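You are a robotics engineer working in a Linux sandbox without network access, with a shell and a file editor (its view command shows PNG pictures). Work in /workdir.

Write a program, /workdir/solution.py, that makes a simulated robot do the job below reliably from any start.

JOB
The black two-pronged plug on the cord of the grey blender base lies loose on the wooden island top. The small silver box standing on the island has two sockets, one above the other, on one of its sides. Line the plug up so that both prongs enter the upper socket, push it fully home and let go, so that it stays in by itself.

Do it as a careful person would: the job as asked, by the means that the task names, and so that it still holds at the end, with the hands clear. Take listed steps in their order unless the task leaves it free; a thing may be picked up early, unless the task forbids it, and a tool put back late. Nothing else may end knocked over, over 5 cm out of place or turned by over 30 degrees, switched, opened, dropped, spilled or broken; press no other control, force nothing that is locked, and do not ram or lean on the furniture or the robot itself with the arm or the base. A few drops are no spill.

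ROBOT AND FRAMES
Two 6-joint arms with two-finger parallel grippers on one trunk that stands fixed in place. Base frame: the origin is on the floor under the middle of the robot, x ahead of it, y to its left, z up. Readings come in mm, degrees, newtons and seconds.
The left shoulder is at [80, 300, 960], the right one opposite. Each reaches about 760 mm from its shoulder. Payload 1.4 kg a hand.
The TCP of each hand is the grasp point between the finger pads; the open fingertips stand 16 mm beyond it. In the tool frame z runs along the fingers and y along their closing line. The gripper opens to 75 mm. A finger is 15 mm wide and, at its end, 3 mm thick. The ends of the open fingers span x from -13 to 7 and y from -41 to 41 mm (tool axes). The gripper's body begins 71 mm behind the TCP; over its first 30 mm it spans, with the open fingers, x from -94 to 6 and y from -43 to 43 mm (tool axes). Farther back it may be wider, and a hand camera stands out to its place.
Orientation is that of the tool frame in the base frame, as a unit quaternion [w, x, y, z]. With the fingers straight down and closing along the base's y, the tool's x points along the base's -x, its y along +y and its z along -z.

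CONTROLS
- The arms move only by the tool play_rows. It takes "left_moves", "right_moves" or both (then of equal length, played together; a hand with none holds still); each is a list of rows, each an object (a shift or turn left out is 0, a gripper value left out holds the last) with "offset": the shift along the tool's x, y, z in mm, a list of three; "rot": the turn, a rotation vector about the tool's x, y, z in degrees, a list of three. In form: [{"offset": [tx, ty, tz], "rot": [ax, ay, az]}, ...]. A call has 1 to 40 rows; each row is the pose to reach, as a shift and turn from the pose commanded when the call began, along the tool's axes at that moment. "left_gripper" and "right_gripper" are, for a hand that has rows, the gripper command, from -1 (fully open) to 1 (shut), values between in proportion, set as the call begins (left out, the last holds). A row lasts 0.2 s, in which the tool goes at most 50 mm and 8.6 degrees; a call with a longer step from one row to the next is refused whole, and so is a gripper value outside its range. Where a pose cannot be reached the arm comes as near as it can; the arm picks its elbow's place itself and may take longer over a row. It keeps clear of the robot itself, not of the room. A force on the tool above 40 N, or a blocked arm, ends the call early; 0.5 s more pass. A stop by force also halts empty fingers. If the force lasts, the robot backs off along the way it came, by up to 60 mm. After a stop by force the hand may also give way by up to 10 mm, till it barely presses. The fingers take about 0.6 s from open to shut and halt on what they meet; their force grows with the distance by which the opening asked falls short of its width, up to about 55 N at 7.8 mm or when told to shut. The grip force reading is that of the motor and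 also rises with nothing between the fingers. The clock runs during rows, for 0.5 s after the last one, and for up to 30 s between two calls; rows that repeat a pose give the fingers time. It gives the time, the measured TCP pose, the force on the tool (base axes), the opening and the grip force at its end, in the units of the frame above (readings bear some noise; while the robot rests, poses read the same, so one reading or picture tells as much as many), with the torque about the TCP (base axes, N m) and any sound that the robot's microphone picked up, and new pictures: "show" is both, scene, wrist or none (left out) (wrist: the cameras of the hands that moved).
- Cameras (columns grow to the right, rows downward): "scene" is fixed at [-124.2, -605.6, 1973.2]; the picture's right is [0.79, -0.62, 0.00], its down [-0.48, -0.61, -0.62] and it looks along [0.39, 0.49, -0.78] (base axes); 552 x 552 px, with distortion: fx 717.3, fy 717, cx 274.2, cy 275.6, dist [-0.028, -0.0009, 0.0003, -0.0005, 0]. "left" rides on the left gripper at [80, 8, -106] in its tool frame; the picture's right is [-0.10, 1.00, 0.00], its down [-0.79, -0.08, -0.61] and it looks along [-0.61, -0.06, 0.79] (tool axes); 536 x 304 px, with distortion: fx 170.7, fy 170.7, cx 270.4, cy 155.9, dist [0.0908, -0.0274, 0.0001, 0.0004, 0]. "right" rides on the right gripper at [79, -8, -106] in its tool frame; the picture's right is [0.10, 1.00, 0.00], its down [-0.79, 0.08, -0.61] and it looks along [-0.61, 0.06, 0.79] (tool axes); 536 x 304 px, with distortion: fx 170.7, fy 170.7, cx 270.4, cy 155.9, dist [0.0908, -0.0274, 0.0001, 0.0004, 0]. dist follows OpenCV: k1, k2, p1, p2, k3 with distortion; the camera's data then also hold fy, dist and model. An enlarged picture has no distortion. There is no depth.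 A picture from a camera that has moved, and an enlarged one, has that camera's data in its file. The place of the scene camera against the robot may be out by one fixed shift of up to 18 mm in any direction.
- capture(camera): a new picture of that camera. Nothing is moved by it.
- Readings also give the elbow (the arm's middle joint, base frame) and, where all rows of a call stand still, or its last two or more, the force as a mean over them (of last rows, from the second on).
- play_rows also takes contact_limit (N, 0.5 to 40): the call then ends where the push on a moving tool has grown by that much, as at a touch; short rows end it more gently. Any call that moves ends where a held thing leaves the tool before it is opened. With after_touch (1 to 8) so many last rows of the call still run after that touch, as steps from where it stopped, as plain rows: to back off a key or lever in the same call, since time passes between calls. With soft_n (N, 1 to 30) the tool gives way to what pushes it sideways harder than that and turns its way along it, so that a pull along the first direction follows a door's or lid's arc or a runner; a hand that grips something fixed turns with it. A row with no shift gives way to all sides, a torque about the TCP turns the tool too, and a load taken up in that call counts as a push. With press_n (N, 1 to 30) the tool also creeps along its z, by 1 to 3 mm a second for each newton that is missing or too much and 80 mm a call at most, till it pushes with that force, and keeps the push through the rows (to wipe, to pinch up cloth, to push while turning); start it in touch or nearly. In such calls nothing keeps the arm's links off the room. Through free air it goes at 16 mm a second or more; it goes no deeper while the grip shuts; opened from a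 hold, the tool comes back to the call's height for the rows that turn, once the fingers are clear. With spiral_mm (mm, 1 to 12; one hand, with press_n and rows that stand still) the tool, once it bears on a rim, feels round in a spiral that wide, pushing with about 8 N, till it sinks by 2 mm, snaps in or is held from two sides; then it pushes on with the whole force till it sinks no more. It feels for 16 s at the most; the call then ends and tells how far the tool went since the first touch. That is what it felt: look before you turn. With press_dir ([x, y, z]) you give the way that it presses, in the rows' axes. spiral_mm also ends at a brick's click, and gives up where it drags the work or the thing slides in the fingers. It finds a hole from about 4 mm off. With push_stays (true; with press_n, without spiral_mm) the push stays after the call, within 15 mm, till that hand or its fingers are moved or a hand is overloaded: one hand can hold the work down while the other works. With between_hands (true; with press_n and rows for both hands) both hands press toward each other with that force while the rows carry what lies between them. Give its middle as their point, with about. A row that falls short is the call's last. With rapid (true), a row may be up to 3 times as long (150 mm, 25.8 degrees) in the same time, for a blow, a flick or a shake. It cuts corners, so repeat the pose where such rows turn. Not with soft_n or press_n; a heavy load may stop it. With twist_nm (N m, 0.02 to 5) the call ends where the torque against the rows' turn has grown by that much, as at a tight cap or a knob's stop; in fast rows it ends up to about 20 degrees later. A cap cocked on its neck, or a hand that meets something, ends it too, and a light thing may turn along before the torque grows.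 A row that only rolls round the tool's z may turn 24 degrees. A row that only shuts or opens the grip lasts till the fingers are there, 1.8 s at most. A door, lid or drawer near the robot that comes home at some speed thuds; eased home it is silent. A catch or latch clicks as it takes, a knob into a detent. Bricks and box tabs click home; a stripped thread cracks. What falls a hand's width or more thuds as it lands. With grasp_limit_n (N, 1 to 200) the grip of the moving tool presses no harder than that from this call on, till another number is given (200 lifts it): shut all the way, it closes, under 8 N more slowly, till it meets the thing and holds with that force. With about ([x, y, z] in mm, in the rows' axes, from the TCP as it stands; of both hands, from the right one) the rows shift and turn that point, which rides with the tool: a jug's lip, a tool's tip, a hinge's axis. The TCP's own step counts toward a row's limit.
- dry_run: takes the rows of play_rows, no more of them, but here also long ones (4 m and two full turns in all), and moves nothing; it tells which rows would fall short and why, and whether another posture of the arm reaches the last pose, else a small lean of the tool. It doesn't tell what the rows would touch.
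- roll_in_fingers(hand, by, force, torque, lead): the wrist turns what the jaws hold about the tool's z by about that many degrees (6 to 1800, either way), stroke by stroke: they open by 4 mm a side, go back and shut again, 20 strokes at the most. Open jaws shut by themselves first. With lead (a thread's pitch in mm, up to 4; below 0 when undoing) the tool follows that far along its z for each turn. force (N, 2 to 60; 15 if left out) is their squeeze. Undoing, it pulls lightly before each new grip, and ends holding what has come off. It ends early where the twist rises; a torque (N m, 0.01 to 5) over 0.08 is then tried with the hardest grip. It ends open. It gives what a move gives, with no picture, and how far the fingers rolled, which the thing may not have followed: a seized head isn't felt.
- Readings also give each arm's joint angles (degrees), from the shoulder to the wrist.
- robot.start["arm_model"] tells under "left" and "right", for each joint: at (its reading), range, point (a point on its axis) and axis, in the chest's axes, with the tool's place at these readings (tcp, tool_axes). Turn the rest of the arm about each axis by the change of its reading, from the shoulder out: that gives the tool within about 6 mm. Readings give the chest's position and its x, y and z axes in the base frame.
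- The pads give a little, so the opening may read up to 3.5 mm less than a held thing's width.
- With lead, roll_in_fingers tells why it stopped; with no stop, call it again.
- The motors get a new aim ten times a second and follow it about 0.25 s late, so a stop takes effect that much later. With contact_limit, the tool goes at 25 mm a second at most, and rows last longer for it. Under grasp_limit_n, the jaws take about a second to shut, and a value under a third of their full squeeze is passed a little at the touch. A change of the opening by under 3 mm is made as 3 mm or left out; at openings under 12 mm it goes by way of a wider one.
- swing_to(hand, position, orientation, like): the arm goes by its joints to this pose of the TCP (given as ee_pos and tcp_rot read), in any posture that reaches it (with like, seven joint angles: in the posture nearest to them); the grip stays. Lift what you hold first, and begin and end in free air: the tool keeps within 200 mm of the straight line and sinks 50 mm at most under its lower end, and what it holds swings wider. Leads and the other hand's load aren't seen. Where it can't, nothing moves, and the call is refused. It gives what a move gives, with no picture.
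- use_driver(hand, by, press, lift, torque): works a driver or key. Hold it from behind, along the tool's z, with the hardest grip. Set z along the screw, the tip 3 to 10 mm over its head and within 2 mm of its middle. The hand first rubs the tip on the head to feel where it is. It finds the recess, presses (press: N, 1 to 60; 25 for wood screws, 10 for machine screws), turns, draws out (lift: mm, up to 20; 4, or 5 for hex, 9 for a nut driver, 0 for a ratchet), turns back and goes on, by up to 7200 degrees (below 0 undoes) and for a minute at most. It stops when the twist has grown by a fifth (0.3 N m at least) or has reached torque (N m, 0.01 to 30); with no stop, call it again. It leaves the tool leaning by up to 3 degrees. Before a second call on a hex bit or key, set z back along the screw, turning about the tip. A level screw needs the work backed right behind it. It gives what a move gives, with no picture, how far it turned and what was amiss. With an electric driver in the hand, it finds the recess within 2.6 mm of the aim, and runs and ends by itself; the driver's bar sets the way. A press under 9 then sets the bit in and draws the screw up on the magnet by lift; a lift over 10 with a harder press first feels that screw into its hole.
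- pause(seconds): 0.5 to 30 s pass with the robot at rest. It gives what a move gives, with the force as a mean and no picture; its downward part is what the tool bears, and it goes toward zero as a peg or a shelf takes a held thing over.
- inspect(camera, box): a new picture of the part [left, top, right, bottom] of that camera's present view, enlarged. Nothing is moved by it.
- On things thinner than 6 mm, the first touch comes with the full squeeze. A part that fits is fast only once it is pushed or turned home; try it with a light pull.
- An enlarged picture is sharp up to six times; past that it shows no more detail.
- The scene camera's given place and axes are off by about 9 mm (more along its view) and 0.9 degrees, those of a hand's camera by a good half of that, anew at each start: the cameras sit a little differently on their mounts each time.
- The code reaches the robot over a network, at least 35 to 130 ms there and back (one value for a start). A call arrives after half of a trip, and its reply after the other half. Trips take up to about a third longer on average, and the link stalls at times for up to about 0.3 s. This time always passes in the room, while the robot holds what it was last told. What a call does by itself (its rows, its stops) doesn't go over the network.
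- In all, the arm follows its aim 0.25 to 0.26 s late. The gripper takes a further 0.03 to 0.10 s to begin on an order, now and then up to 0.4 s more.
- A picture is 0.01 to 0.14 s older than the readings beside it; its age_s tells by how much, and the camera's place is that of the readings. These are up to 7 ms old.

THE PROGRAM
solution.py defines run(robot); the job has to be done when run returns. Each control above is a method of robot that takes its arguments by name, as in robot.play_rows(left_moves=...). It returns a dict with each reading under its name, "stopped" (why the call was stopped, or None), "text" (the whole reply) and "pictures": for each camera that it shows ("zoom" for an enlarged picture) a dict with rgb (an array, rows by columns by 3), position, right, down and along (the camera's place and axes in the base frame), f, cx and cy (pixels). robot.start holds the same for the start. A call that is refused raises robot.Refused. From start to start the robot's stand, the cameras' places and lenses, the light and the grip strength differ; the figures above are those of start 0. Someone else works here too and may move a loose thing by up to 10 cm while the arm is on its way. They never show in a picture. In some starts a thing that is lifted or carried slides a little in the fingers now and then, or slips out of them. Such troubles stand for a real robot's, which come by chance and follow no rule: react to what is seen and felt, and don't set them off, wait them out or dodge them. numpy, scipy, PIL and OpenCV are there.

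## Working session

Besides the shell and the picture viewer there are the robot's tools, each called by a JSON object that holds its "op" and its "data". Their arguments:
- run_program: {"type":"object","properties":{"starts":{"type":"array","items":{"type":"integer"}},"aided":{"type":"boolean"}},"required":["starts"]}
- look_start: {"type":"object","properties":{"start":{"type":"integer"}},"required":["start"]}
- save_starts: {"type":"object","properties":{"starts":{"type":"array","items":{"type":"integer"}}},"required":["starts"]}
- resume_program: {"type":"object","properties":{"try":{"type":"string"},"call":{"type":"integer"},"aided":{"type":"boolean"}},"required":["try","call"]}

Start 0 reads:
t: 0.0
left_ee_pos: [304.8, 301.7, 885.1]
left_tcp_rot: [-0.002, -0.001, 1.0, 0.002]
left_contact_force: [-0.6, -0.2, 0.2]
left_moment: [0.02, 0.0, -0.04]
left_opening: 75.0
left_grip_force: 0.1
left_joint angles: [-0.3, 7.9, 0.0, 118.2, 54.0, 90.2, -0.1]
left_elbow: [116.1, 299.7, 1221.0]
right_ee_pos: [306.7, -300.2, 884.4]
right_tcp_rot: [0.003, 0.0, 1.0, 0.003]
right_contact_force: [-0.4, -0.3, -0.3]
right_moment: [-0.03, 0.01, -0.03]
right_opening: 75.0
right_grip_force: 0.1
right_joint angles: [-0.3, 7.9, 0.0, 118.3, 53.5, 89.6, -0.3]
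right_elbow: [116.0, -300.2, 1220.9]
chest position: [-0.1, 0.1, 960.1]
chest axes: [[1.0, 0.0, 0.0], [0.0, 1.0, 0.0], [0.0, 0.0, 1.0]]
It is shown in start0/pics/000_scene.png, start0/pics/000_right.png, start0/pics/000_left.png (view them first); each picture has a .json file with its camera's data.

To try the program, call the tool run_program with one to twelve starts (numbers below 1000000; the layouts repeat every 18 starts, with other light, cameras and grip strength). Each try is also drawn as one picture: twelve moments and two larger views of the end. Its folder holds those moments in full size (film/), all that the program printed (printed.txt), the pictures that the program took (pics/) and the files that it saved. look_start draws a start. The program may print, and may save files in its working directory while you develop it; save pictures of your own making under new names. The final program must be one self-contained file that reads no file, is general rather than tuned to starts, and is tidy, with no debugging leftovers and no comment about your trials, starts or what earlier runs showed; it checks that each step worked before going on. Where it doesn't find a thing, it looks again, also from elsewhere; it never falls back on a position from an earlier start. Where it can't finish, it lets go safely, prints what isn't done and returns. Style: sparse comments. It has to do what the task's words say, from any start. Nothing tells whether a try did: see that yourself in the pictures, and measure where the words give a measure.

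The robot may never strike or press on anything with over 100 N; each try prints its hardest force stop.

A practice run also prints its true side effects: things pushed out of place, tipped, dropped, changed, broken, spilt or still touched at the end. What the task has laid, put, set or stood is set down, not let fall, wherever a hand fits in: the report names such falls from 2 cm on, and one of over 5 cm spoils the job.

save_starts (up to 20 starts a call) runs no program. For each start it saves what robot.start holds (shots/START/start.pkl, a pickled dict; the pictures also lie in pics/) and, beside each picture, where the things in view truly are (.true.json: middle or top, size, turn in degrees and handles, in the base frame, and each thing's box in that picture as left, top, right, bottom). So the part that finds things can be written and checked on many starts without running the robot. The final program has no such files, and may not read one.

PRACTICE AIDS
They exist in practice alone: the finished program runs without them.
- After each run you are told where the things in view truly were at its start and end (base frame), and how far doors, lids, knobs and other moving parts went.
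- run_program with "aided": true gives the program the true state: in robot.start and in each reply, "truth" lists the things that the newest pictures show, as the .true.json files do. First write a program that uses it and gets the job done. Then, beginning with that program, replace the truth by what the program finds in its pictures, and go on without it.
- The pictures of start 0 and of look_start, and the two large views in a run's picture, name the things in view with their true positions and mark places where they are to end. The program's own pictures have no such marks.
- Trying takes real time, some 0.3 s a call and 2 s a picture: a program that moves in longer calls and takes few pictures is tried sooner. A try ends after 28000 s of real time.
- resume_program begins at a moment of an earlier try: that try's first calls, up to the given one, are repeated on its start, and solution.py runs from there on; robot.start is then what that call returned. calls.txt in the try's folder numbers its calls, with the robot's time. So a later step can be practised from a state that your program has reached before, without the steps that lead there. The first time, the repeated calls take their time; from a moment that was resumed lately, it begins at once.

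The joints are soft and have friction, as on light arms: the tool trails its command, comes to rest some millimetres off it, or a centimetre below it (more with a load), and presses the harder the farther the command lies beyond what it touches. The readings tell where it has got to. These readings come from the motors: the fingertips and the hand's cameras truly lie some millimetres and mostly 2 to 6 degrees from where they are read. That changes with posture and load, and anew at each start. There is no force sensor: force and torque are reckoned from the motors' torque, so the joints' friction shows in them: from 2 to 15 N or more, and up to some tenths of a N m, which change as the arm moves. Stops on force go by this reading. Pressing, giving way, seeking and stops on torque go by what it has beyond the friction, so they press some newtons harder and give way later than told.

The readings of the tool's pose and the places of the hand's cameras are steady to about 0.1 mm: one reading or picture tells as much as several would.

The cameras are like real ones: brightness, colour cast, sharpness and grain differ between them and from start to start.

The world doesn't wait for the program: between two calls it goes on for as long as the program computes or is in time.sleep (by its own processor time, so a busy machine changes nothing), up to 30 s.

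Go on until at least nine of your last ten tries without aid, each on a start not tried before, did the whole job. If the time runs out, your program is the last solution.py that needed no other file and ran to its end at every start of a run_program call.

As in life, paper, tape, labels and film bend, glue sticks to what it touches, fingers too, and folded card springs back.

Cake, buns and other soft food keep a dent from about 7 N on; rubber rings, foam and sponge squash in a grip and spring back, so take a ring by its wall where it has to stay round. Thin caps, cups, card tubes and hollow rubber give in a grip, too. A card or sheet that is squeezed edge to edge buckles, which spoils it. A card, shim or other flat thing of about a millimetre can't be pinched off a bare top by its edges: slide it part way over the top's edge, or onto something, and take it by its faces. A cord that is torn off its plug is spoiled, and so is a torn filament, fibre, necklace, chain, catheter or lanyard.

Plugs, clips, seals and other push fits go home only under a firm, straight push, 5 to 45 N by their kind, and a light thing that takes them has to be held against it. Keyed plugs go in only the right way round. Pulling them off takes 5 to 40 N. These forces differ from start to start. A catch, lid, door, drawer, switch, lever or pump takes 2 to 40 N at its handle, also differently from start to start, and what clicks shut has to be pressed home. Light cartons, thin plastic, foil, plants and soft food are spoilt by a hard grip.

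```bash
cd /workdir; ls -laR . | head -50; cat start0/pics/*.json; nproc; free -g; python3 -c "import cv2,numpy,scipy,sys;print(cv2.__version__,numpy.__version__,scipy.__version__,sys.version)"
```

```text
.:
total 16
drwxr-xr-x  4 agent agent 4096 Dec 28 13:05 .
drwxr-xr-x 22 root  root  4096 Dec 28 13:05 ..
drwxr-xr-x  2 agent agent 4096 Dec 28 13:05 pics
drwxr-xr-x  3 agent agent 4096 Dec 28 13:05 start0

./pics:
total 8
drwxr-xr-x 2 agent agent 4096 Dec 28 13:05 .
drwxr-xr-x 4 agent agent 4096 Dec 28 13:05 ..

./start0:
total 12
drwxr-xr-x 3 agent agent 4096 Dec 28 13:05 .
drwxr-xr-x 4 agent agent 4096 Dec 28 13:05 ..
drwxr-xr-x 2 agent agent 4096 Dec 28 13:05 pics

./start0/pics:
total 884
drwxr-xr-x 2 agent agent   4096 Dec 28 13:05 .
drwxr-xr-x 3 agent agent   4096 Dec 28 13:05 ..
-rw-r--r-- 1 agent agent    274 Jan  1  1970 000_left.json
-rw-r--r-- 1 agent agent 212829 Jan  1  1970 000_left.png
-rw-r--r-- 1 agent agent    273 Jan  1  1970 000_right.json
-rw-r--r-- 1 agent agent 215364 Jan  1  1970 000_right.png
-rw-r--r-- 1 agent agent    277 Jan  1  1970 000_scene.json
-rw-r--r-- 1 agent agent 452508 Jan  1  1970 000_scene.png
{"position": [226.7, 309.7, 990.8], "right": [0.0949, 0.9954, 0.0028], "down": [0.7888, -0.0769, 0.6099], "along": [0.6074, -0.0557, -0.7924], "f": 170.7, "cx": 270.4, "cy": 155.9, "fy": 170.7, "dist": [0.0908, -0.0274, 0.0001, 0.0004, 0], "model": "radial", "age_s": 0.037}{"position": [225.7, -309.3, 990.6], "right": [-0.0981, 0.9952, 0.0066], "down": [0.7836, 0.0732, 0.6169], "along": [0.6134, 0.0657, -0.787], "f": 170.7, "cx": 270.4, "cy": 155.9, "fy": 170.7, "dist": [0.0908, -0.0274, 0.0001, 0.0004, 0], "model": "radial", "age_s": 0.028}{"position": [-124.2, -605.6, 1973.2], "right": [0.7857, -0.6186, 0.0], "down": [-0.4832, -0.6138,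 -0.6243], "along": [0.3862, 0.4906, -0.7812], "f": 717.3, "cx": 274.2, "cy": 275.6, "fy": 717.0, "dist": [-0.028, -0.0009, 0.0003, -0.0005, 0], "model": "radial", "age_s": 0.026}2
               total        used        free      shared  buff/cache   available
Mem:               3           0           3           0           0           3
Swap:              0           0           0
4.12.0 2.3.5 1.16.1 3.13.15 (main, Aug  5 2026, 12:25:43) [GCC 15.3.0]
```

View /workdir/start0/pics/000_scene.png

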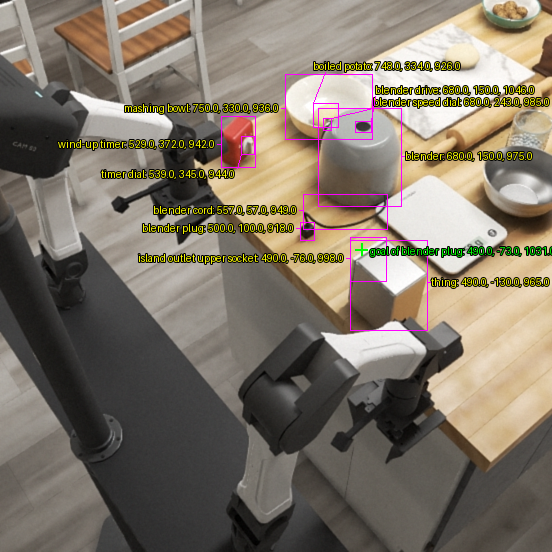

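View /workdir/start0/pics/000_right.png

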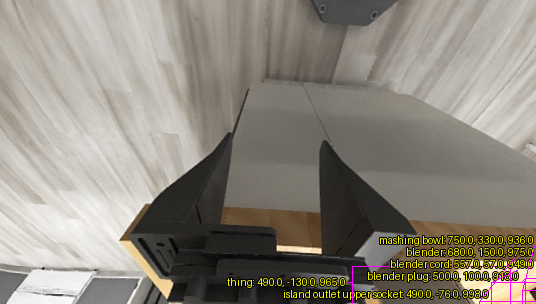

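View /workdir/start0/pics/000_left.png

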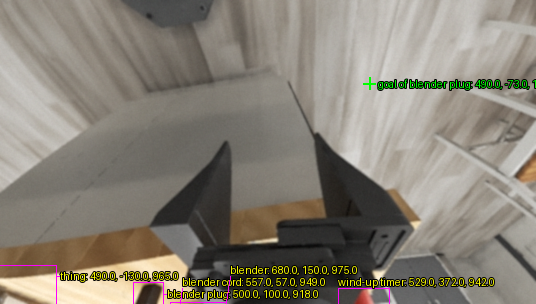

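{"op": "save_starts", "data": {"starts": [0,1,2,3,4,5,6,7,8,9,10,11,12,13,14,15,16,17]}}

```text
shots/0: start.pkl, pics/000_scene.true.json, pics/000_right.true.json, pics/000_left.true.json
shots/1: start.pkl, pics/000_scene.true.json, pics/000_right.true.json, pics/000_left.true.json
shots/2: start.pkl, pics/000_scene.true.json, pics/000_right.true.json, pics/000_left.true.json
shots/3: start.pkl, pics/000_scene.true.json, pics/000_right.true.json, pics/000_left.true.json
shots/4: start.pkl, pics/000_scene.true.json, pics/000_right.true.json, pics/000_left.true.json
shots/5: start.pkl, pics/000_scene.true.json, pics/000_right.true.json, pics/000_left.true.json
shots/6: start.pkl, pics/000_scene.true.json, pics/000_right.true.json, pics/000_left.true.json
shots/7: start.pkl, pics/000_scene.true.json, pics/000_right.true.json, pics/000_left.true.json
shots/8: start.pkl, pics/000_scene.true.json, pics/000_right.true.json, pics/000_left.true.json
shots/9: start.pkl, pics/000_scene.true.json, pics/000_right.true.json, pics/000_left.true.json
shots/10: start.pkl, pics/000_scene.true.json, pics/000_right.true.json, pics/000_left.true.json
shots/11: start.pkl, pics/000_scene.true.json, pics/000_right.true.json, pics/000_left.true.json
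shots/12: start.pkl, pics/000_scene.true.json, pics/000_right.true.json, pics/000_left.true.json
shots/13: start.pkl, pics/000_scene.true.json, pics/000_right.true.json, pics/000_left.true.json
shots/14: start.pkl, pics/000_scene.true.json, pics/000_right.true.json, pics/000_left.true.json
shots/15: start.pkl, pics/000_scene.true.json, pics/000_right.true.json, pics/000_left.true.json
shots/16: start.pkl, pics/000_scene.true.json, pics/000_right.true.json, pics/000_left.true.json
shots/17: start.pkl, pics/000_scene.true.json, pics/000_right.true.json, pics/000_left.true.json
```

```bash
cd /workdir; ls shots/0 shots/0/pics; cat shots/0/pics/000_scene.true.json; echo; python3 -c "
import pickle,pprint
d=pickle.load(open('shots/0/start.pkl','rb'))
for k,v in d.items():
    if k=='pictures':
        for c,p in v.items(): print(c,{a:(b if a!='rgb' else b.shape) for a,b in p.items()})
    else: print(k, repr(v))
"
```

```text
shots/0:
pics
start.pkl

shots/0/pics:
000_left.json
000_left.png
000_left.true.json
000_right.json
000_right.png
000_right.true.json
000_scene.json
000_scene.png
000_scene.true.json
{"time_s": 0.0, "things": [{"name": "blender plug", "centre": [500.0, 100.0, 918.0], "size": [24.0, 20.0, 36.0], "yaw": -179.0, "tilt": 0, "foot_top_z": [900.0, 936.0], "box": [300, 222, 314, 240]}, {"name": "island outlet upper socket", "centre": [490.0, -76.0, 998.0], "size": [76.0, 60.0, 7.0], "yaw": -180.0, "tilt": 90, "foot_top_z": [968.0, 1028.0], "box": [350, 237, 386, 281]}, {"name": "wind-up timer", "centre": [529.0, 372.0, 942.0], "size": [80.0, 45.0, 85.0], "yaw": 20.0, "tilt": 0, "foot_top_z": [900.0, 985.0], "box": [221, 116, 255, 167]}, {"name": "timer dial", "centre": [539.0, 345.0, 944.0], "handles": [[541.0, 339.0, 944.0]], "moves": "turns", "axis": [-0.34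, 0.94, 0.0], "pivot": [537.0, 351.0, 944.0], "now": 0.0, "shut_open": [0.0, 300.0], "box": [241, 136, 254, 154]}, {"name": "thing", "centre": [490.0, -130.0, 965.0], "size": [79.0, 99.0, 130.0], "yaw": -180.0, "tilt": 0, "foot_top_z": [900.0, 1030.0], "box": [350, 240, 427, 330]}, {"name": "blender cord", "centre": [557.0, 57.0, 949.0], "corners": [[665.0, 51.0, 922.0], [680.0, 72.0, 930.0], [491.0, 99.0, 967.0], [489.0, 53.0, 980.0]], "top_z": 987.0, "box": [303, 194, 387, 229]}, {"name": "blender speed dial", "centre": [680.0, 243.0, 985.0], "handles": [[680.0, 242.0, 985.0]], "moves": "turns", "axis": [0.0, -1.0, -0.06], "pivot": [680.0, 231.0, 984.0], "now": 0.0, "shut_open": [0.0, 120.0], "box": [323, 118, 331, 130]}, {"name": "blender", "centre": [680.0, 150.0, 975.0], "size": [170.0, 170.0, 150.0], "yaw": -180.0, "tilt": 0, "foot_top_z": [900.0, 1050.0], "box": [318, 108, 401, 206]}, {"name": "blender drive", "centre": [680.0, 150.0, 1046.0], "moves": "turns", "axis": [0.0, 0.0, 1.0], "pivot": [680.0, 150.0, 1051.0], "now": -0.0, "shut_open": [0.0, 180.0], "box": [355, 121, 371, 132]}, {"name": "boiled potato", "centre": [748.0, 334.0, 926.0], "corners": [[724.0, 313.0, 924.0], [778.0, 328.0, 929.0], [764.0, 360.0, 926.0], [720.0, 346.0, 921.0]], "top_z": 948.0, "box": [313, 103, 338, 127]}, {"name": "mashing bowl", "centre": [750.0, 330.0, 936.0], "size": [190.0, 185.0, 71.0], "yaw": 180.0, "tilt": 0, "foot_top_z": [900.0, 971.0], "box": [285, 74, 372, 139]}]}
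stopped None
text 't: 0.0\nleft_ee_pos: [304.8, 301.7, 885.1]\nleft_tcp_rot: [-0.002, -0.001, 1.0, 0.002]\nleft_contact_force: [-0.6, -0.2, 0.2]\nleft_moment: [0.02, 0.0, -0.04]\nleft_opening: 75.0\nleft_grip_force: 0.1\nleft_joint angles: [-0.3, 7.9, 0.0, 118.2, 54.0, 90.2, -0.1]\nleft_elbow: [116.1, 299.7, 1221.0]\nright_ee_pos: [306.7, -300.2, 884.4]\nright_tcp_rot: [0.003, 0.0, 1.0, 0.003]\nright_contact_force: [-0.4, -0.3, -0.3]\nright_moment: [-0.03, 0.01, -0.03]\nright_opening: 75.0\nright_grip_force: 0.1\nright_joint angles: [-0.3, 7.9, 0.0, 118.3, 53.5, 89.6, -0.3]\nright_elbow: [116.0, -300.2, 1220.9]\nchest position: [-0.1, 0.1, 960.1]\nchest axes: [[1.0, 0.0, 0.0], [0.0, 1.0, 0.0], [0.0, 0.0, 1.0]]'
t 0.0
left_ee_pos [304.8, 301.7, 885.1]
left_tcp_rot [-0.002, -0.001, 1.0, 0.002]
left_contact_force [-0.6, -0.2, 0.2]
left_moment [0.02, 0.0, -0.04]
left_opening 75.0
left_grip_force 0.1
left_joint angles [-0.3, 7.9, 0.0, 118.2, 54.0, 90.2, -0.1]
left_elbow [116.1, 299.7, 1221.0]
right_ee_pos [306.7, -300.2, 884.4]
right_tcp_rot [0.003, 0.0, 1.0, 0.003]
right_contact_force [-0.4, -0.3, -0.3]
right_moment [-0.03, 0.01, -0.03]
right_opening 75.0
right_grip_force 0.1
right_joint angles [-0.3, 7.9, 0.0, 118.3, 53.5, 89.6, -0.3]
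right_elbow [116.0, -300.2, 1220.9]
chest position [-0.1, 0.1, 960.1]
chest axes [[1.0, 0.0, 0.0], [0.0, 1.0, 0.0], [0.0, 0.0, 1.0]]
scene {'position': array([-124.2, -605.6, 1973.2]), 'right': array([ 0.7857, -0.6186,  0.    ]), 'down': array([-0.4832, -0.6138, -0.6243]), 'along': array([ 0.3862,  0.4906, -0.7812]), 'f': 717.3, 'cx': 274.2, 'cy': 275.6, 'fy': 717.0, 'dist': array([-0.028 , -0.0009,  0.0003, -0.0005,  0.    ]), 'model': 'radial', 'age_s': 0.026, 'rgb': (552, 552, 3)}
right {'position': array([ 225.7, -309.3,  990.6]), 'right': array([-0.0981,  0.9952,  0.0066]), 'down': array([0.7836, 0.0732, 0.6169]), 'along': array([ 0.6134,  0.0657, -0.787 ]), 'f': 170.7, 'cx': 270.4, 'cy': 155.9, 'fy': 170.7, 'dist': array([ 0.0908, -0.0274,  0.0001,  0.0004,  0.    ]), 'model': 'radial', 'age_s': 0.028, 'rgb': (304, 536, 3)}
left {'position': array([226.7, 309.7, 990.8]), 'right': array([0.0949, 0.9954, 0.0028]), 'down': array([ 0.7888, -0.0769,  0.6099]), 'along': array([ 0.6074, -0.0557, -0.7924]), 'f': 170.7, 'cx': 270.4, 'cy': 155.9, 'fy': 170.7, 'dist': array([ 0.0908, -0.0274,  0.0001,  0.0004,  0.    ]), 'model': 'radial', 'age_s': 0.037, 'rgb': (304, 536, 3)}
arm_model {'left': {'at': [-0.27, 7.94, 0.0, 118.25, 54.02, 90.18, -0.14], 'range': [[-148.0, 173.0], [-88.0, 118.0], [0.0, 0.0], [2.0, 175.0], [-88.0, 88.0], [2.0, 178.0], [-118.0, 118.0]], 'point': [[60.0, 300.0, -40.9], [80.0, 300.1, 0.0], [80.0, 300.1, 0.0], [116.5, 300.2, 261.5], [349.6, 301.3, 165.3], [388.9, 301.5, 91.1], [349.2, 301.5, 56.0]], 'axis': [[0.0, 0.0, -1.0], [-0.0047, 1.0, 0.0], [0.0, 0.0, 0.0], [-0.0047, 1.0, 0.0], [-0.0047, 1.0, 0.0], [1.0, 0.0047, -0.0036], [0.0036, -0.0031, 1.0]], 'slides': [False, False, False, False, False, False, False], 'tcp': [304.8, 301.8, -74.9], 'tool_axes':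 [[-1.0, -0.0022, 0.0036], [-0.0022, 1.0, 0.0031], [-0.0036, 0.0031, -1.0]]}, 'right': {'at': [-0.25, 7.94, 0.0, 118.32, 53.48, 89.6, -0.28], 'range': [[-148.0, 173.0], [-88.0, 118.0], [0.0, 0.0], [2.0, 175.0], [-88.0, 88.0], [2.0, 178.0], [-118.0, 118.0]], 'point': [[60.0, -300.0, -40.9], [80.0, -300.1, 0.0], [80.0, -300.1, 0.0], [116.5, -300.2, 261.5], [349.5, -301.2, 165.0], [389.3, -301.4, 91.1], [350.0, -301.0, 55.7]], 'axis': [[0.0, 0.0, 1.0], [0.0044, 1.0, 0.0], [0.0, 0.0, 0.0], [0.0044, 1.0, 0.0], [0.0044, 1.0, 0.0], [-1.0, 0.0044, -0.0046], [0.0046, 0.007, -1.0]], 'slides': [False, False, False, False, False, False, False], 'tcp': [306.6, -300.1, -75.5], 'tool_axes': [[-1.0, -0.0005, -0.0046], [-0.0005, 1.0, 0.007], [0.0046, 0.007, -1.0]]}}
```

```bash
cd /workdir; mkdir -p tmp; python3 -c "
import pickle,numpy as np,cv2
ims=[]
for s in range(18):
    d=pickle.load(open(f'shots/{s}/start.pkl','rb'))
    im=d['pictures']['scene']['rgb'][:,:,::-1].copy()
    cv2.putText(im,str(s),(5,25),0,0.9,(0,255,255),2)
    ims.append(im)
for k in range(3):
    a=ims[6*k:6*k+6]
    cv2.imwrite(f'tmp/m{k}.png',np.vstack([np.hstack(a[:3]),np.hstack(a[3:])]))
"
```

```text
(no output)
```

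View /workdir/tmp/m0.png

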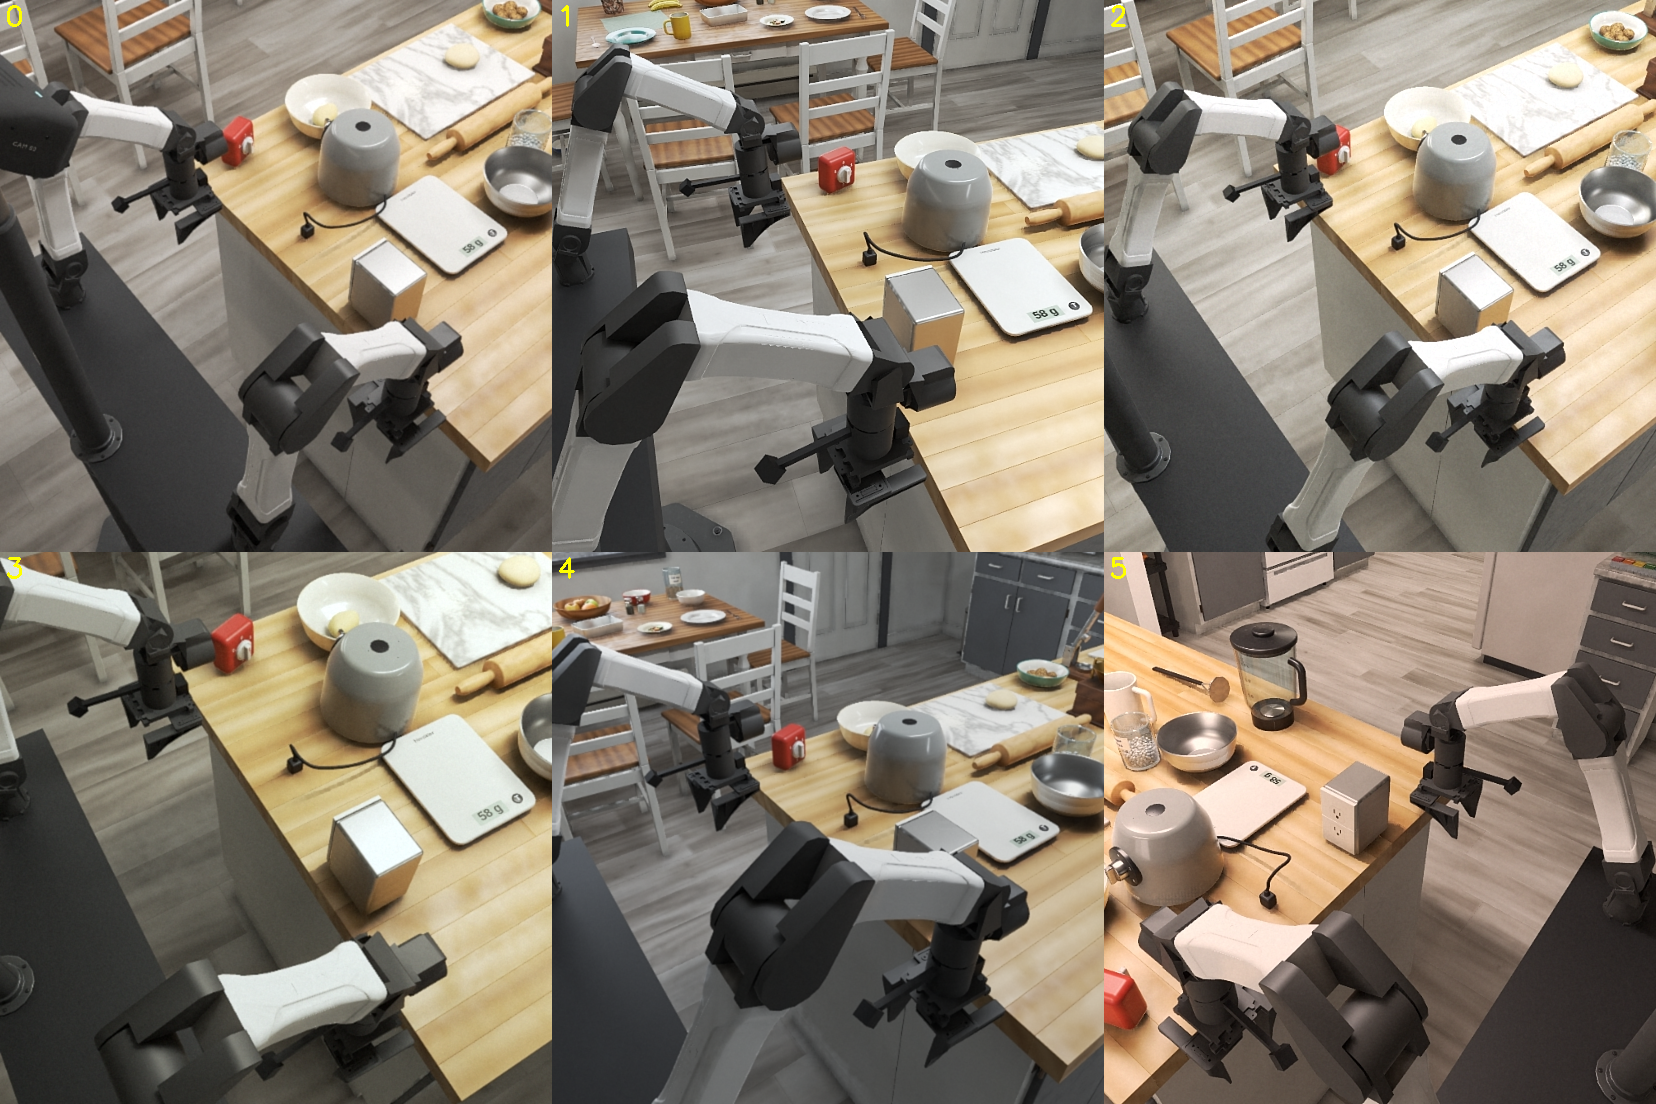

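View /workdir/tmp/m1.png

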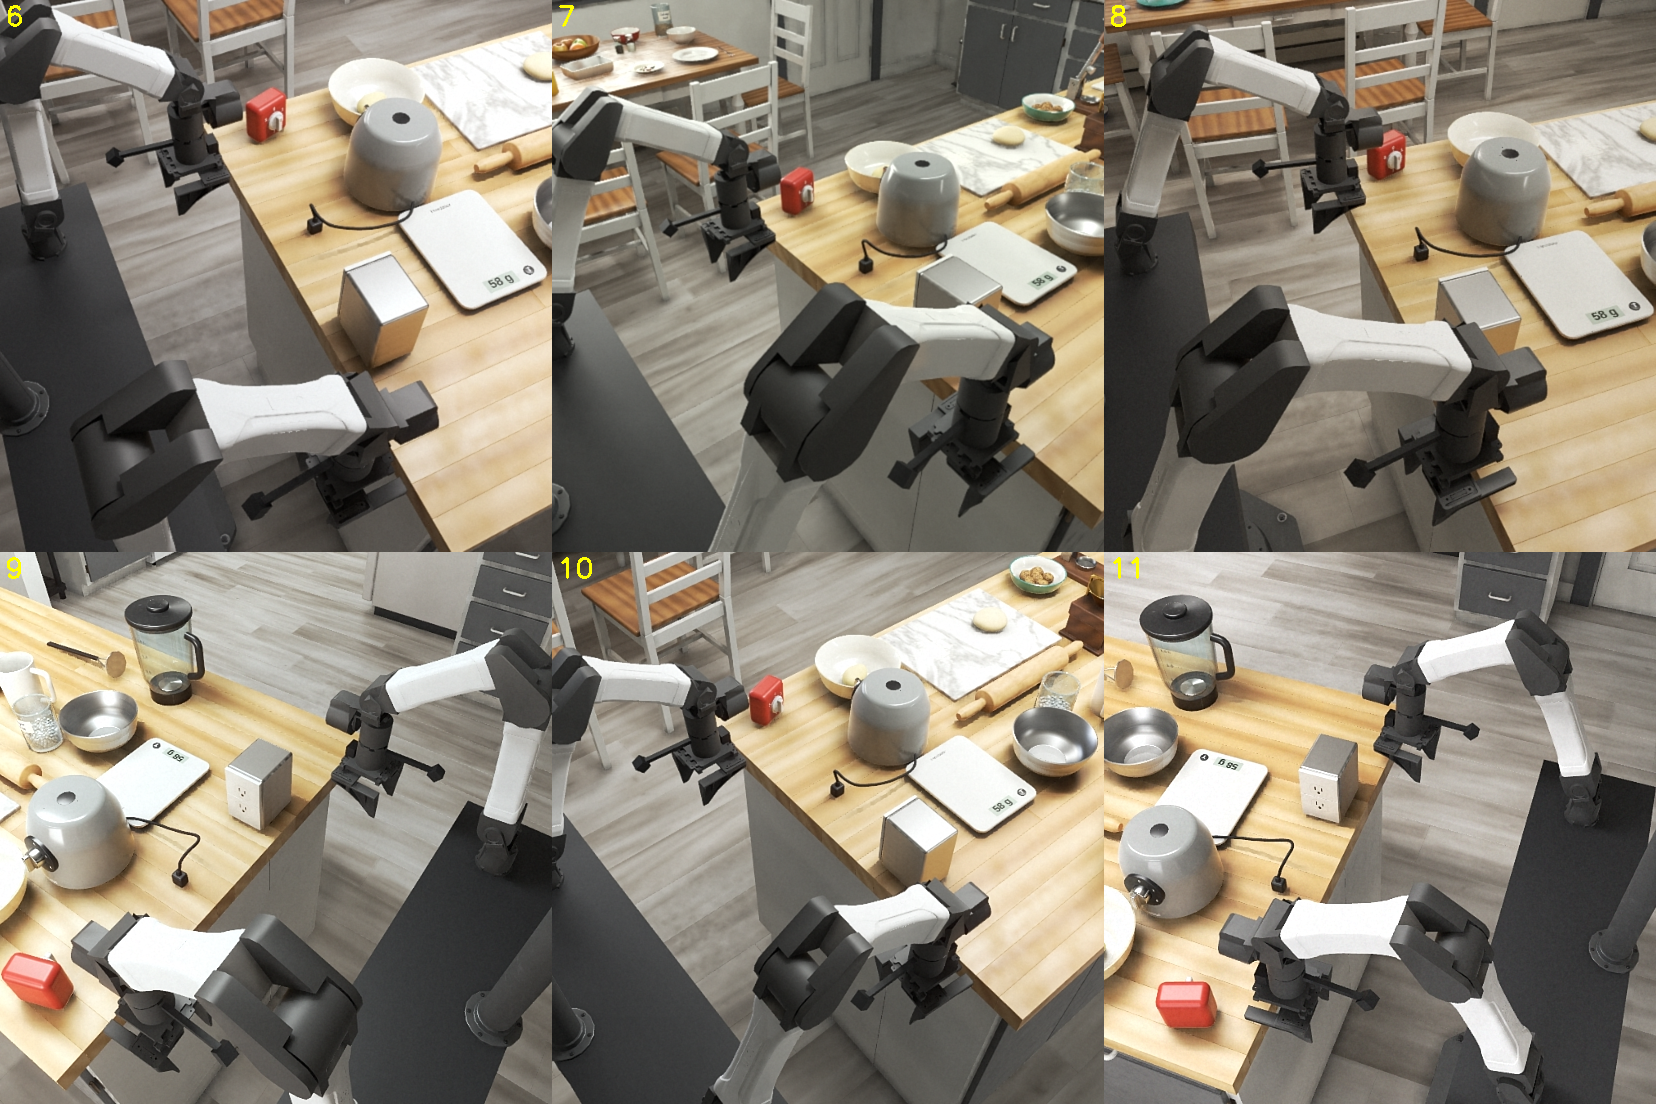

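View /workdir/tmp/m2.png

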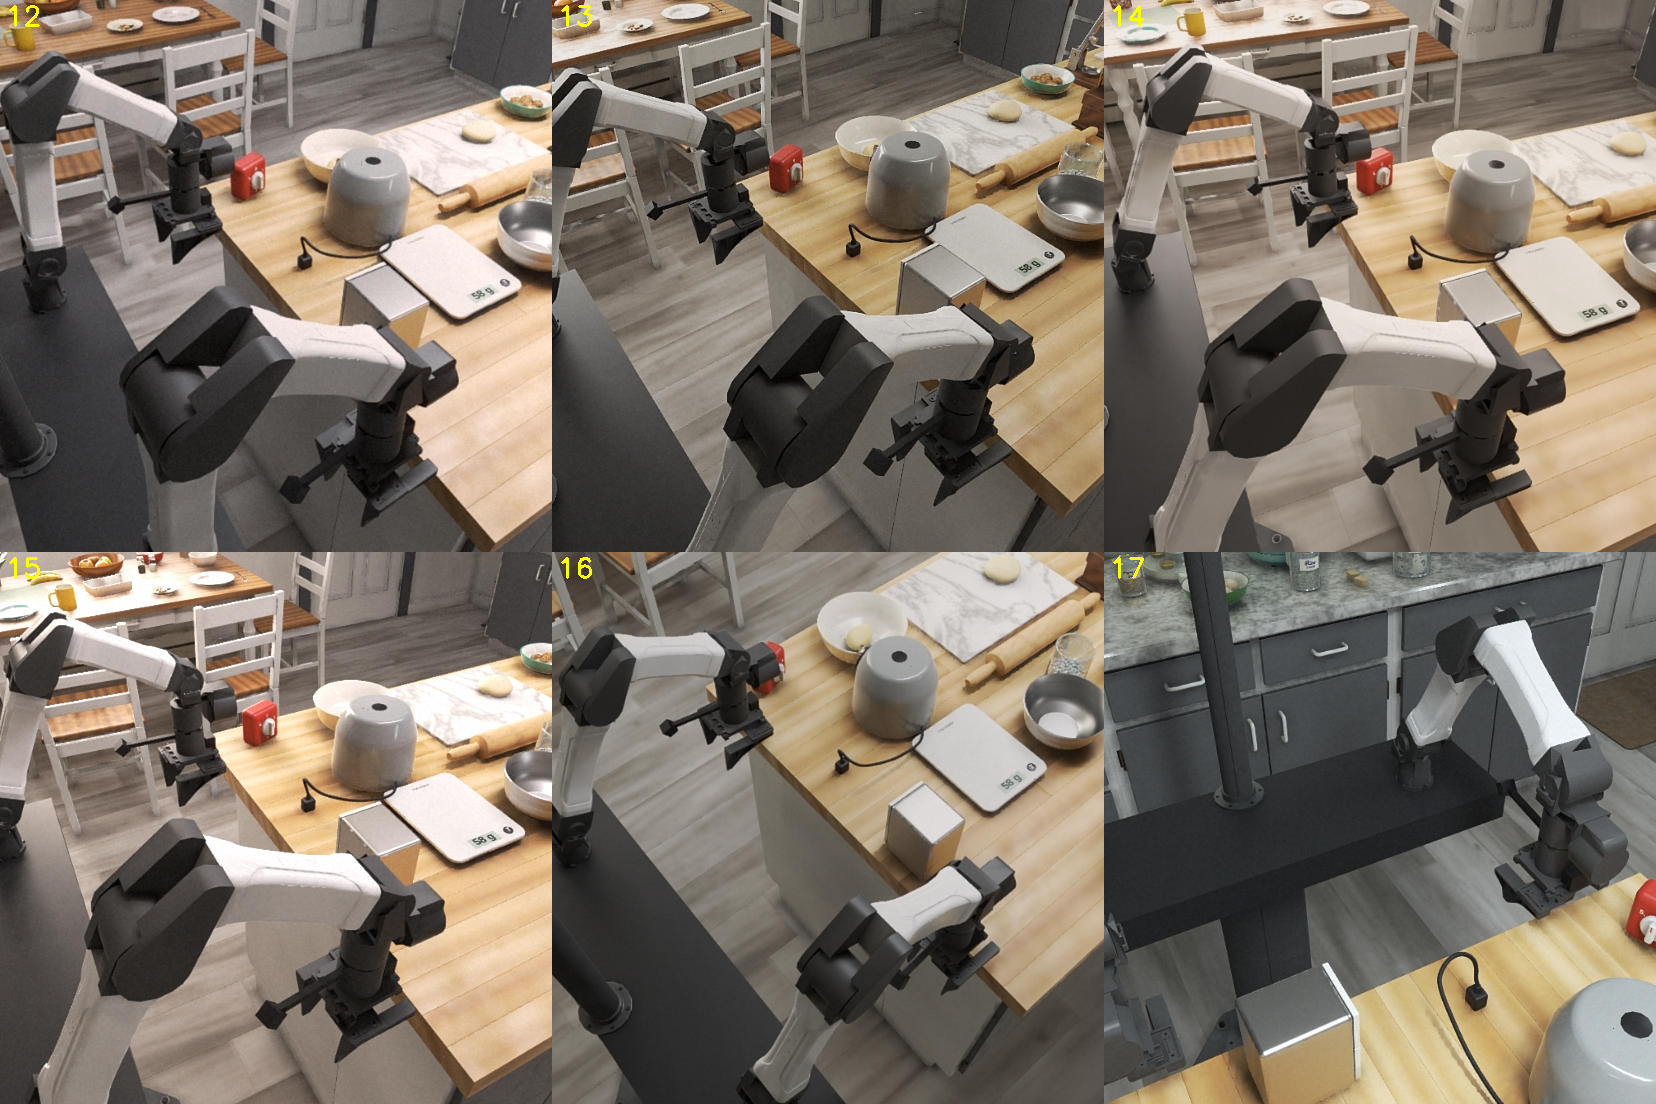

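```bash
cd /workdir; python3 -c "
import json,pickle
for s in range(18):
    t=json.load(open(f'shots/{s}/pics/000_scene.true.json'))['things']
    d=pickle.load(open(f'shots/{s}/start.pkl','rb'))
    print('---',s,d['chest position'],d['left_ee_pos'],d['right_ee_pos'],d['pictures']['scene']['position'])
    for x in t:
        if x['name'] in('blender plug','island outlet upper socket','thing','blender'):
            print('  ',x['name'],x['centre'],x.get('size'),x.get('yaw'),x.get('tilt'),x.get('foot_top_z'))
    print('   others',[(x['name'],x['centre'][:2]) for x in t if x['name'] not in('blender plug','island outlet upper socket','thing','blender','blender cord','blender drive','blender speed dial')])
"
```

```text
--- 0 [-0.1, 0.1, 960.1] [304.8, 301.7, 885.1] [306.7, -300.2, 884.4] [-124.2 -605.6 1973.2]
   blender plug [500.0, 100.0, 918.0] [24.0, 20.0, 36.0] -179.0 0 [900.0, 936.0]
   island outlet upper socket [490.0, -76.0, 998.0] [76.0, 60.0, 7.0] -180.0 90 [968.0, 1028.0]
   thing [490.0, -130.0, 965.0] [79.0, 99.0, 130.0] -180.0 0 [900.0, 1030.0]
   blender [680.0, 150.0, 975.0] [170.0, 170.0, 150.0] -180.0 0 [900.0, 1050.0]
   others [('wind-up timer', [529.0, 372.0]), ('timer dial', [539.0, 345.0]), ('boiled potato', [748.0, 334.0]), ('mashing bowl', [750.0, 330.0])]
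--- 1 [0.1, 0.1, 960.0] [396.7, 299.5, 886.9] [397.8, -297.5, 884.5] [ 291.8 -636.8 1582.9]
   blender plug [600.0, 100.0, 918.0] [24.0, 20.0, 36.0] -179.0 0 [900.0, 936.0]
   island outlet upper socket [590.0, -76.0, 998.0] [76.0, 60.0, 7.0] -180.0 90 [968.0, 1028.0]
   thing [590.0, -130.0, 965.0] [79.0, 99.0, 130.0] -180.0 0 [900.0, 1030.0]
   blender [780.0, 150.0, 975.0] [170.0, 170.0, 150.0] -180.0 0 [900.0, 1050.0]
   others [('wind-up timer', [629.0, 372.0]), ('timer dial', [639.0, 345.0])]
--- 2 [0.1, -0.0, 960.0] [397.6, 300.1, 884.8] [397.2, -301.0, 884.2] [ -40.9 -636.  1962.1]
   blender plug [550.0, 100.0, 918.0] [24.0, 20.0, 36.0] -179.0 0 [900.0, 936.0]
   island outlet upper socket [540.0, -76.0, 998.0] [76.0, 60.0, 7.0] -180.0 90 [968.0, 1028.0]
   thing [540.0, -130.0, 965.0] [79.0, 99.0, 130.0] -180.0 0 [900.0, 1030.0]
   blender [730.0, 150.0, 975.0] [170.0, 170.0, 150.0] -180.0 0 [900.0, 1050.0]
   others [('wind-up timer', [579.0, 372.0]), ('timer dial', [589.0, 345.0]), ('boiled potato', [798.0, 334.0]), ('mashing bowl', [800.0, 330.0])]
--- 3 [-0.1, 0.1, 959.8] [306.0, 299.5, 885.0] [306.1, -300.3, 884.3] [ 147.8 -423.1 1771.4]
   blender plug [500.0, 100.0, 918.0] [24.0, 20.0, 36.0] -179.0 0 [900.0, 936.0]
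   island outlet upper socket [490.0, -76.0, 998.0] [76.0, 60.0, 7.0] -180.0 90 [968.0, 1028.0]
   thing [490.0, -130.0, 965.0] [79.0, 99.0, 130.0] -180.0 0 [900.0, 1030.0]
   blender [680.0, 150.0, 975.0] [170.0, 170.0, 150.0] -180.0 0 [900.0, 1050.0]
   others [('wind-up timer', [529.0, 372.0]), ('timer dial', [539.0, 345.0]), ('boiled potato', [748.0, 334.0]), ('mashing bowl', [750.0, 330.0])]
--- 4 [0.0, -0.1, 960.0] [393.7, 303.2, 891.0] [398.1, -300.5, 884.6] [  80.8 -570.1 1539.5]
   blender plug [600.0, 100.0, 918.0] [24.0, 20.0, 36.0] -179.0 0 [900.0, 936.0]
   island outlet upper socket [590.0, -76.0, 998.0] [76.0, 60.0, 7.0] -180.0 90 [968.0, 1028.0]
   thing [590.0, -130.0, 965.0] [79.0, 99.0, 130.0] -180.0 0 [900.0, 1030.0]
   blender [780.0, 150.0, 975.0] [170.0, 170.0, 150.0] -180.0 0 [900.0, 1050.0]
   others [('wind-up timer', [629.0, 372.0]), ('timer dial', [639.0, 345.0])]
--- 5 [0.1, -0.1, 960.0] [397.3, 299.7, 884.8] [399.3, -303.1, 884.1] [  65.4  481.5 1651.6]
   blender plug [550.0, 100.0, 918.0] [24.0, 20.0, 36.0] -179.0 0 [900.0, 936.0]
   island outlet upper socket [540.0, -76.0, 998.0] [76.0, 60.0, 7.0] -180.0 90 [968.0, 1028.0]
   thing [540.0, -130.0, 965.0] [79.0, 99.0, 130.0] -180.0 0 [900.0, 1030.0]
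   blender [730.0, 150.0, 975.0] [170.0, 170.0, 150.0] -180.0 0 [900.0, 1050.0]
   others [('wind-up timer', [579.0, 372.0]), ('timer dial', [589.0, 345.0]), ('mashing bowl', [800.0, 330.0])]
--- 6 [0.1, 0.1, 959.9] [306.7, 299.8, 884.6] [302.9, -302.3, 884.2] [ 153.9 -499.1 1719.5]
   blender plug [500.0, 100.0, 918.0] [24.0, 20.0, 36.0] -179.0 0 [900.0, 936.0]
   island outlet upper socket [490.0, -76.0, 998.0] [76.0, 60.0, 7.0] -180.0 90 [968.0, 1028.0]
   thing [490.0, -130.0, 965.0] [79.0, 99.0, 130.0] -180.0 0 [900.0, 1030.0]
   blender [680.0, 150.0, 975.0] [170.0, 170.0, 150.0] -180.0 0 [900.0, 1050.0]
   others [('wind-up timer', [529.0, 372.0]), ('timer dial', [539.0, 345.0]), ('boiled potato', [748.0, 334.0]), ('mashing bowl', [750.0, 330.0])]
--- 7 [-0.1, 0.0, 959.9] [397.7, 303.1, 885.0] [397.3, -298.9, 884.2] [  59.6 -542.2 1553.9]
   blender plug [600.0, 100.0, 918.0] [24.0, 20.0, 36.0] -179.0 0 [900.0, 936.0]
   island outlet upper socket [590.0, -76.0, 998.0] [76.0, 60.0, 7.0] -180.0 90 [968.0, 1028.0]
   thing [590.0, -130.0, 965.0] [79.0, 99.0, 130.0] -180.0 0 [900.0, 1030.0]
   blender [780.0, 150.0, 975.0] [170.0, 170.0, 150.0] -180.0 0 [900.0, 1050.0]
   others [('wind-up timer', [629.0, 372.0]), ('timer dial', [639.0, 345.0])]
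--- 8 [-0.1, 0.0, 960.0] [398.4, 300.4, 885.6] [397.7, -296.9, 884.3] [ 234.4 -597.4 1618.6]
   blender plug [550.0, 100.0, 918.0] [24.0, 20.0, 36.0] -179.0 0 [900.0, 936.0]
   island outlet upper socket [540.0, -76.0, 998.0] [76.0, 60.0, 7.0] -180.0 90 [968.0, 1028.0]
   thing [540.0, -130.0, 965.0] [79.0, 99.0, 130.0] -180.0 0 [900.0, 1030.0]
   blender [730.0, 150.0, 975.0] [170.0, 170.0, 150.0] -180.0 0 [900.0, 1050.0]
   others [('wind-up timer', [579.0, 372.0]), ('timer dial', [589.0, 345.0]), ('mashing bowl', [800.0, 330.0]), ('kitchen scale', [770.0, -50.0])]
--- 9 [-0.1, 0.1, 960.1] [308.6, 302.4, 884.8] [306.2, -300.3, 884.6] [  53.5  467.9 1695.7]
   blender plug [500.0, 100.0, 918.0] [24.0, 20.0, 36.0] -179.0 0 [900.0, 936.0]
   island outlet upper socket [490.0, -76.0, 998.0] [76.0, 60.0, 7.0] -180.0 90 [968.0, 1028.0]
   thing [490.0, -130.0, 965.0] [79.0, 99.0, 130.0] -180.0 0 [900.0, 1030.0]
   blender [680.0, 150.0, 975.0] [170.0, 170.0, 150.0] -180.0 0 [900.0, 1050.0]
   others [('wind-up timer', [529.0, 372.0]), ('timer dial', [539.0, 345.0]), ('boiled potato', [748.0, 334.0]), ('mashing bowl', [750.0, 330.0])]
--- 10 [-0.2, -0.1, 960.0] [392.6, 299.6, 888.8] [397.3, -298.1, 884.3] [ -37.9 -610.7 1958.8]
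   blender plug [600.0, 100.0, 918.0] [24.0, 20.0, 36.0] -179.0 0 [900.0, 936.0]
   island outlet upper socket [590.0, -76.0, 998.0] [76.0, 60.0, 7.0] -180.0 90 [968.0, 1028.0]
   thing [590.0, -130.0, 965.0] [79.0, 99.0, 130.0] -180.0 0 [900.0, 1030.0]
   blender [780.0, 150.0, 975.0] [170.0, 170.0, 150.0] -180.0 0 [900.0, 1050.0]
   others [('wind-up timer', [629.0, 372.0]), ('timer dial', [639.0, 345.0])]
--- 11 [0.1, -0.0, 960.0] [396.7, 299.4, 885.0] [397.4, -302.7, 884.2] [ 159.4  724.5 1975.9]
   blender plug [550.0, 100.0, 918.0] [24.0, 20.0, 36.0] -179.0 0 [900.0, 936.0]
   island outlet upper socket [540.0, -76.0, 998.0] [76.0, 60.0, 7.0] -180.0 90 [968.0, 1028.0]
   thing [540.0, -130.0, 965.0] [79.0, 99.0, 130.0] -180.0 0 [900.0, 1030.0]
   blender [730.0, 150.0, 975.0] [170.0, 170.0, 150.0] -180.0 0 [900.0, 1050.0]
   others [('wind-up timer', [579.0, 372.0]), ('timer dial', [589.0, 345.0]), ('lid drawer', [765.0, 239.0]), ('boiled potato', [798.0, 334.0]), ('mashing bowl', [800.0, 330.0])]
--- 12 [-0.1, 0.0, 960.0] [307.2, 302.1, 885.5] [305.8, -300.0, 884.4] [  44.7 -562.7 1598.1]
   blender plug [500.0, 100.0, 918.0] [24.0, 20.0, 36.0] -179.0 0 [900.0, 936.0]
   island outlet upper socket [490.0, -76.0, 998.0] [76.0, 60.0, 7.0] -180.0 90 [968.0, 1028.0]
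   thing [490.0, -130.0, 965.0] [79.0, 99.0, 130.0] -180.0 0 [900.0, 1030.0]
   blender [680.0, 150.0, 975.0] [170.0, 170.0, 150.0] -180.0 0 [900.0, 1050.0]
   others [('wind-up timer', [529.0, 372.0]), ('timer dial', [539.0, 345.0]), ('boiled potato', [748.0, 334.0]), ('mashing bowl', [750.0, 330.0])]
--- 13 [0.0, 0.0, 960.0] [397.0, 300.3, 885.2] [398.4, -300.2, 884.3] [  85.5 -522.6 1600.5]
   blender plug [600.0, 100.0, 918.0] [24.0, 20.0, 36.0] -179.0 0 [900.0, 936.0]
   island outlet upper socket [590.0, -76.0, 998.0] [76.0, 60.0, 7.0] -180.0 90 [968.0, 1028.0]
   thing [590.0, -130.0, 965.0] [79.0, 99.0, 130.0] -180.0 0 [900.0, 1030.0]
   blender [780.0, 150.0, 975.0] [170.0, 170.0, 150.0] -180.0 0 [900.0, 1050.0]
   others [('wind-up timer', [629.0, 372.0]), ('timer dial', [639.0, 345.0])]
--- 14 [0.1, 0.0, 959.9] [397.5, 301.9, 885.5] [397.5, -300.7, 884.2] [ 185.9 -606.8 1590. ]
   blender plug [550.0, 100.0, 918.0] [24.0, 20.0, 36.0] -179.0 0 [900.0, 936.0]
   island outlet upper socket [540.0, -76.0, 998.0] [76.0, 60.0, 7.0] -180.0 90 [968.0, 1028.0]
   thing [540.0, -130.0, 965.0] [79.0, 99.0, 130.0] -180.0 0 [900.0, 1030.0]
   blender [730.0, 150.0, 975.0] [170.0, 170.0, 150.0] -180.0 0 [900.0, 1050.0]
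   others [('wind-up timer', [579.0, 372.0]), ('timer dial', [589.0, 345.0]), ('mashing bowl', [800.0, 330.0])]
--- 15 [0.0, -0.0, 960.0] [397.9, 298.9, 885.0] [398.4, -300.2, 884.7] [ 185.3 -606.5 1573.1]
   blender plug [600.0, 100.0, 918.0] [24.0, 20.0, 36.0] -179.0 0 [900.0, 936.0]
   island outlet upper socket [590.0, -76.0, 998.0] [76.0, 60.0, 7.0] -180.0 90 [968.0, 1028.0]
   thing [590.0, -130.0, 965.0] [79.0, 99.0, 130.0] -180.0 0 [900.0, 1030.0]
   blender [780.0, 150.0, 975.0] [170.0, 170.0, 150.0] -180.0 0 [900.0, 1050.0]
   others [('wind-up timer', [629.0, 372.0]), ('timer dial', [639.0, 345.0])]
--- 16 [-0.0, 0.1, 960.0] [397.8, 300.1, 885.5] [398.1, -300.3, 884.4] [  -5.5 -521.5 2054. ]
   blender plug [550.0, 100.0, 918.0] [24.0, 20.0, 36.0] -179.0 0 [900.0, 936.0]
   island outlet upper socket [540.0, -76.0, 998.0] [76.0, 60.0, 7.0] -180.0 90 [968.0, 1028.0]
   thing [540.0, -130.0, 965.0] [79.0, 99.0, 130.0] -180.0 0 [900.0, 1030.0]
   blender [730.0, 150.0, 975.0] [170.0, 170.0, 150.0] -180.0 0 [900.0, 1050.0]
   others [('wind-up timer', [579.0, 372.0]), ('timer dial', [589.0, 345.0]), ('lid drawer', [765.0, 239.0]), ('boiled potato', [798.0, 334.0]), ('mashing bowl', [800.0, 330.0]), ('kitchen scale', [770.0, -50.0])]
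--- 17 [0.1, -0.0, 960.0] [398.8, 300.0, 885.2] [397.4, -302.6, 884.3] [ 971.7 -259.5 1651.9]
   blender plug [550.0, 100.0, 918.0] [24.0, 20.0, 36.0] -179.0 0 [900.0, 936.0]
   island outlet upper socket [540.0, -76.0, 998.0] [76.0, 60.0, 7.0] -180.0 90 [968.0, 1028.0]
   thing [540.0, -130.0, 965.0] [79.0, 99.0, 130.0] -180.0 0 [900.0, 1030.0]
   blender [730.0, 150.0, 975.0] [170.0, 170.0, 150.0] -180.0 0 [900.0, 1050.0]
   others [('wind-up timer', [579.0, 372.0]), ('timer dial', [589.0, 345.0]), ('mashing bowl', [800.0, 330.0])]
```

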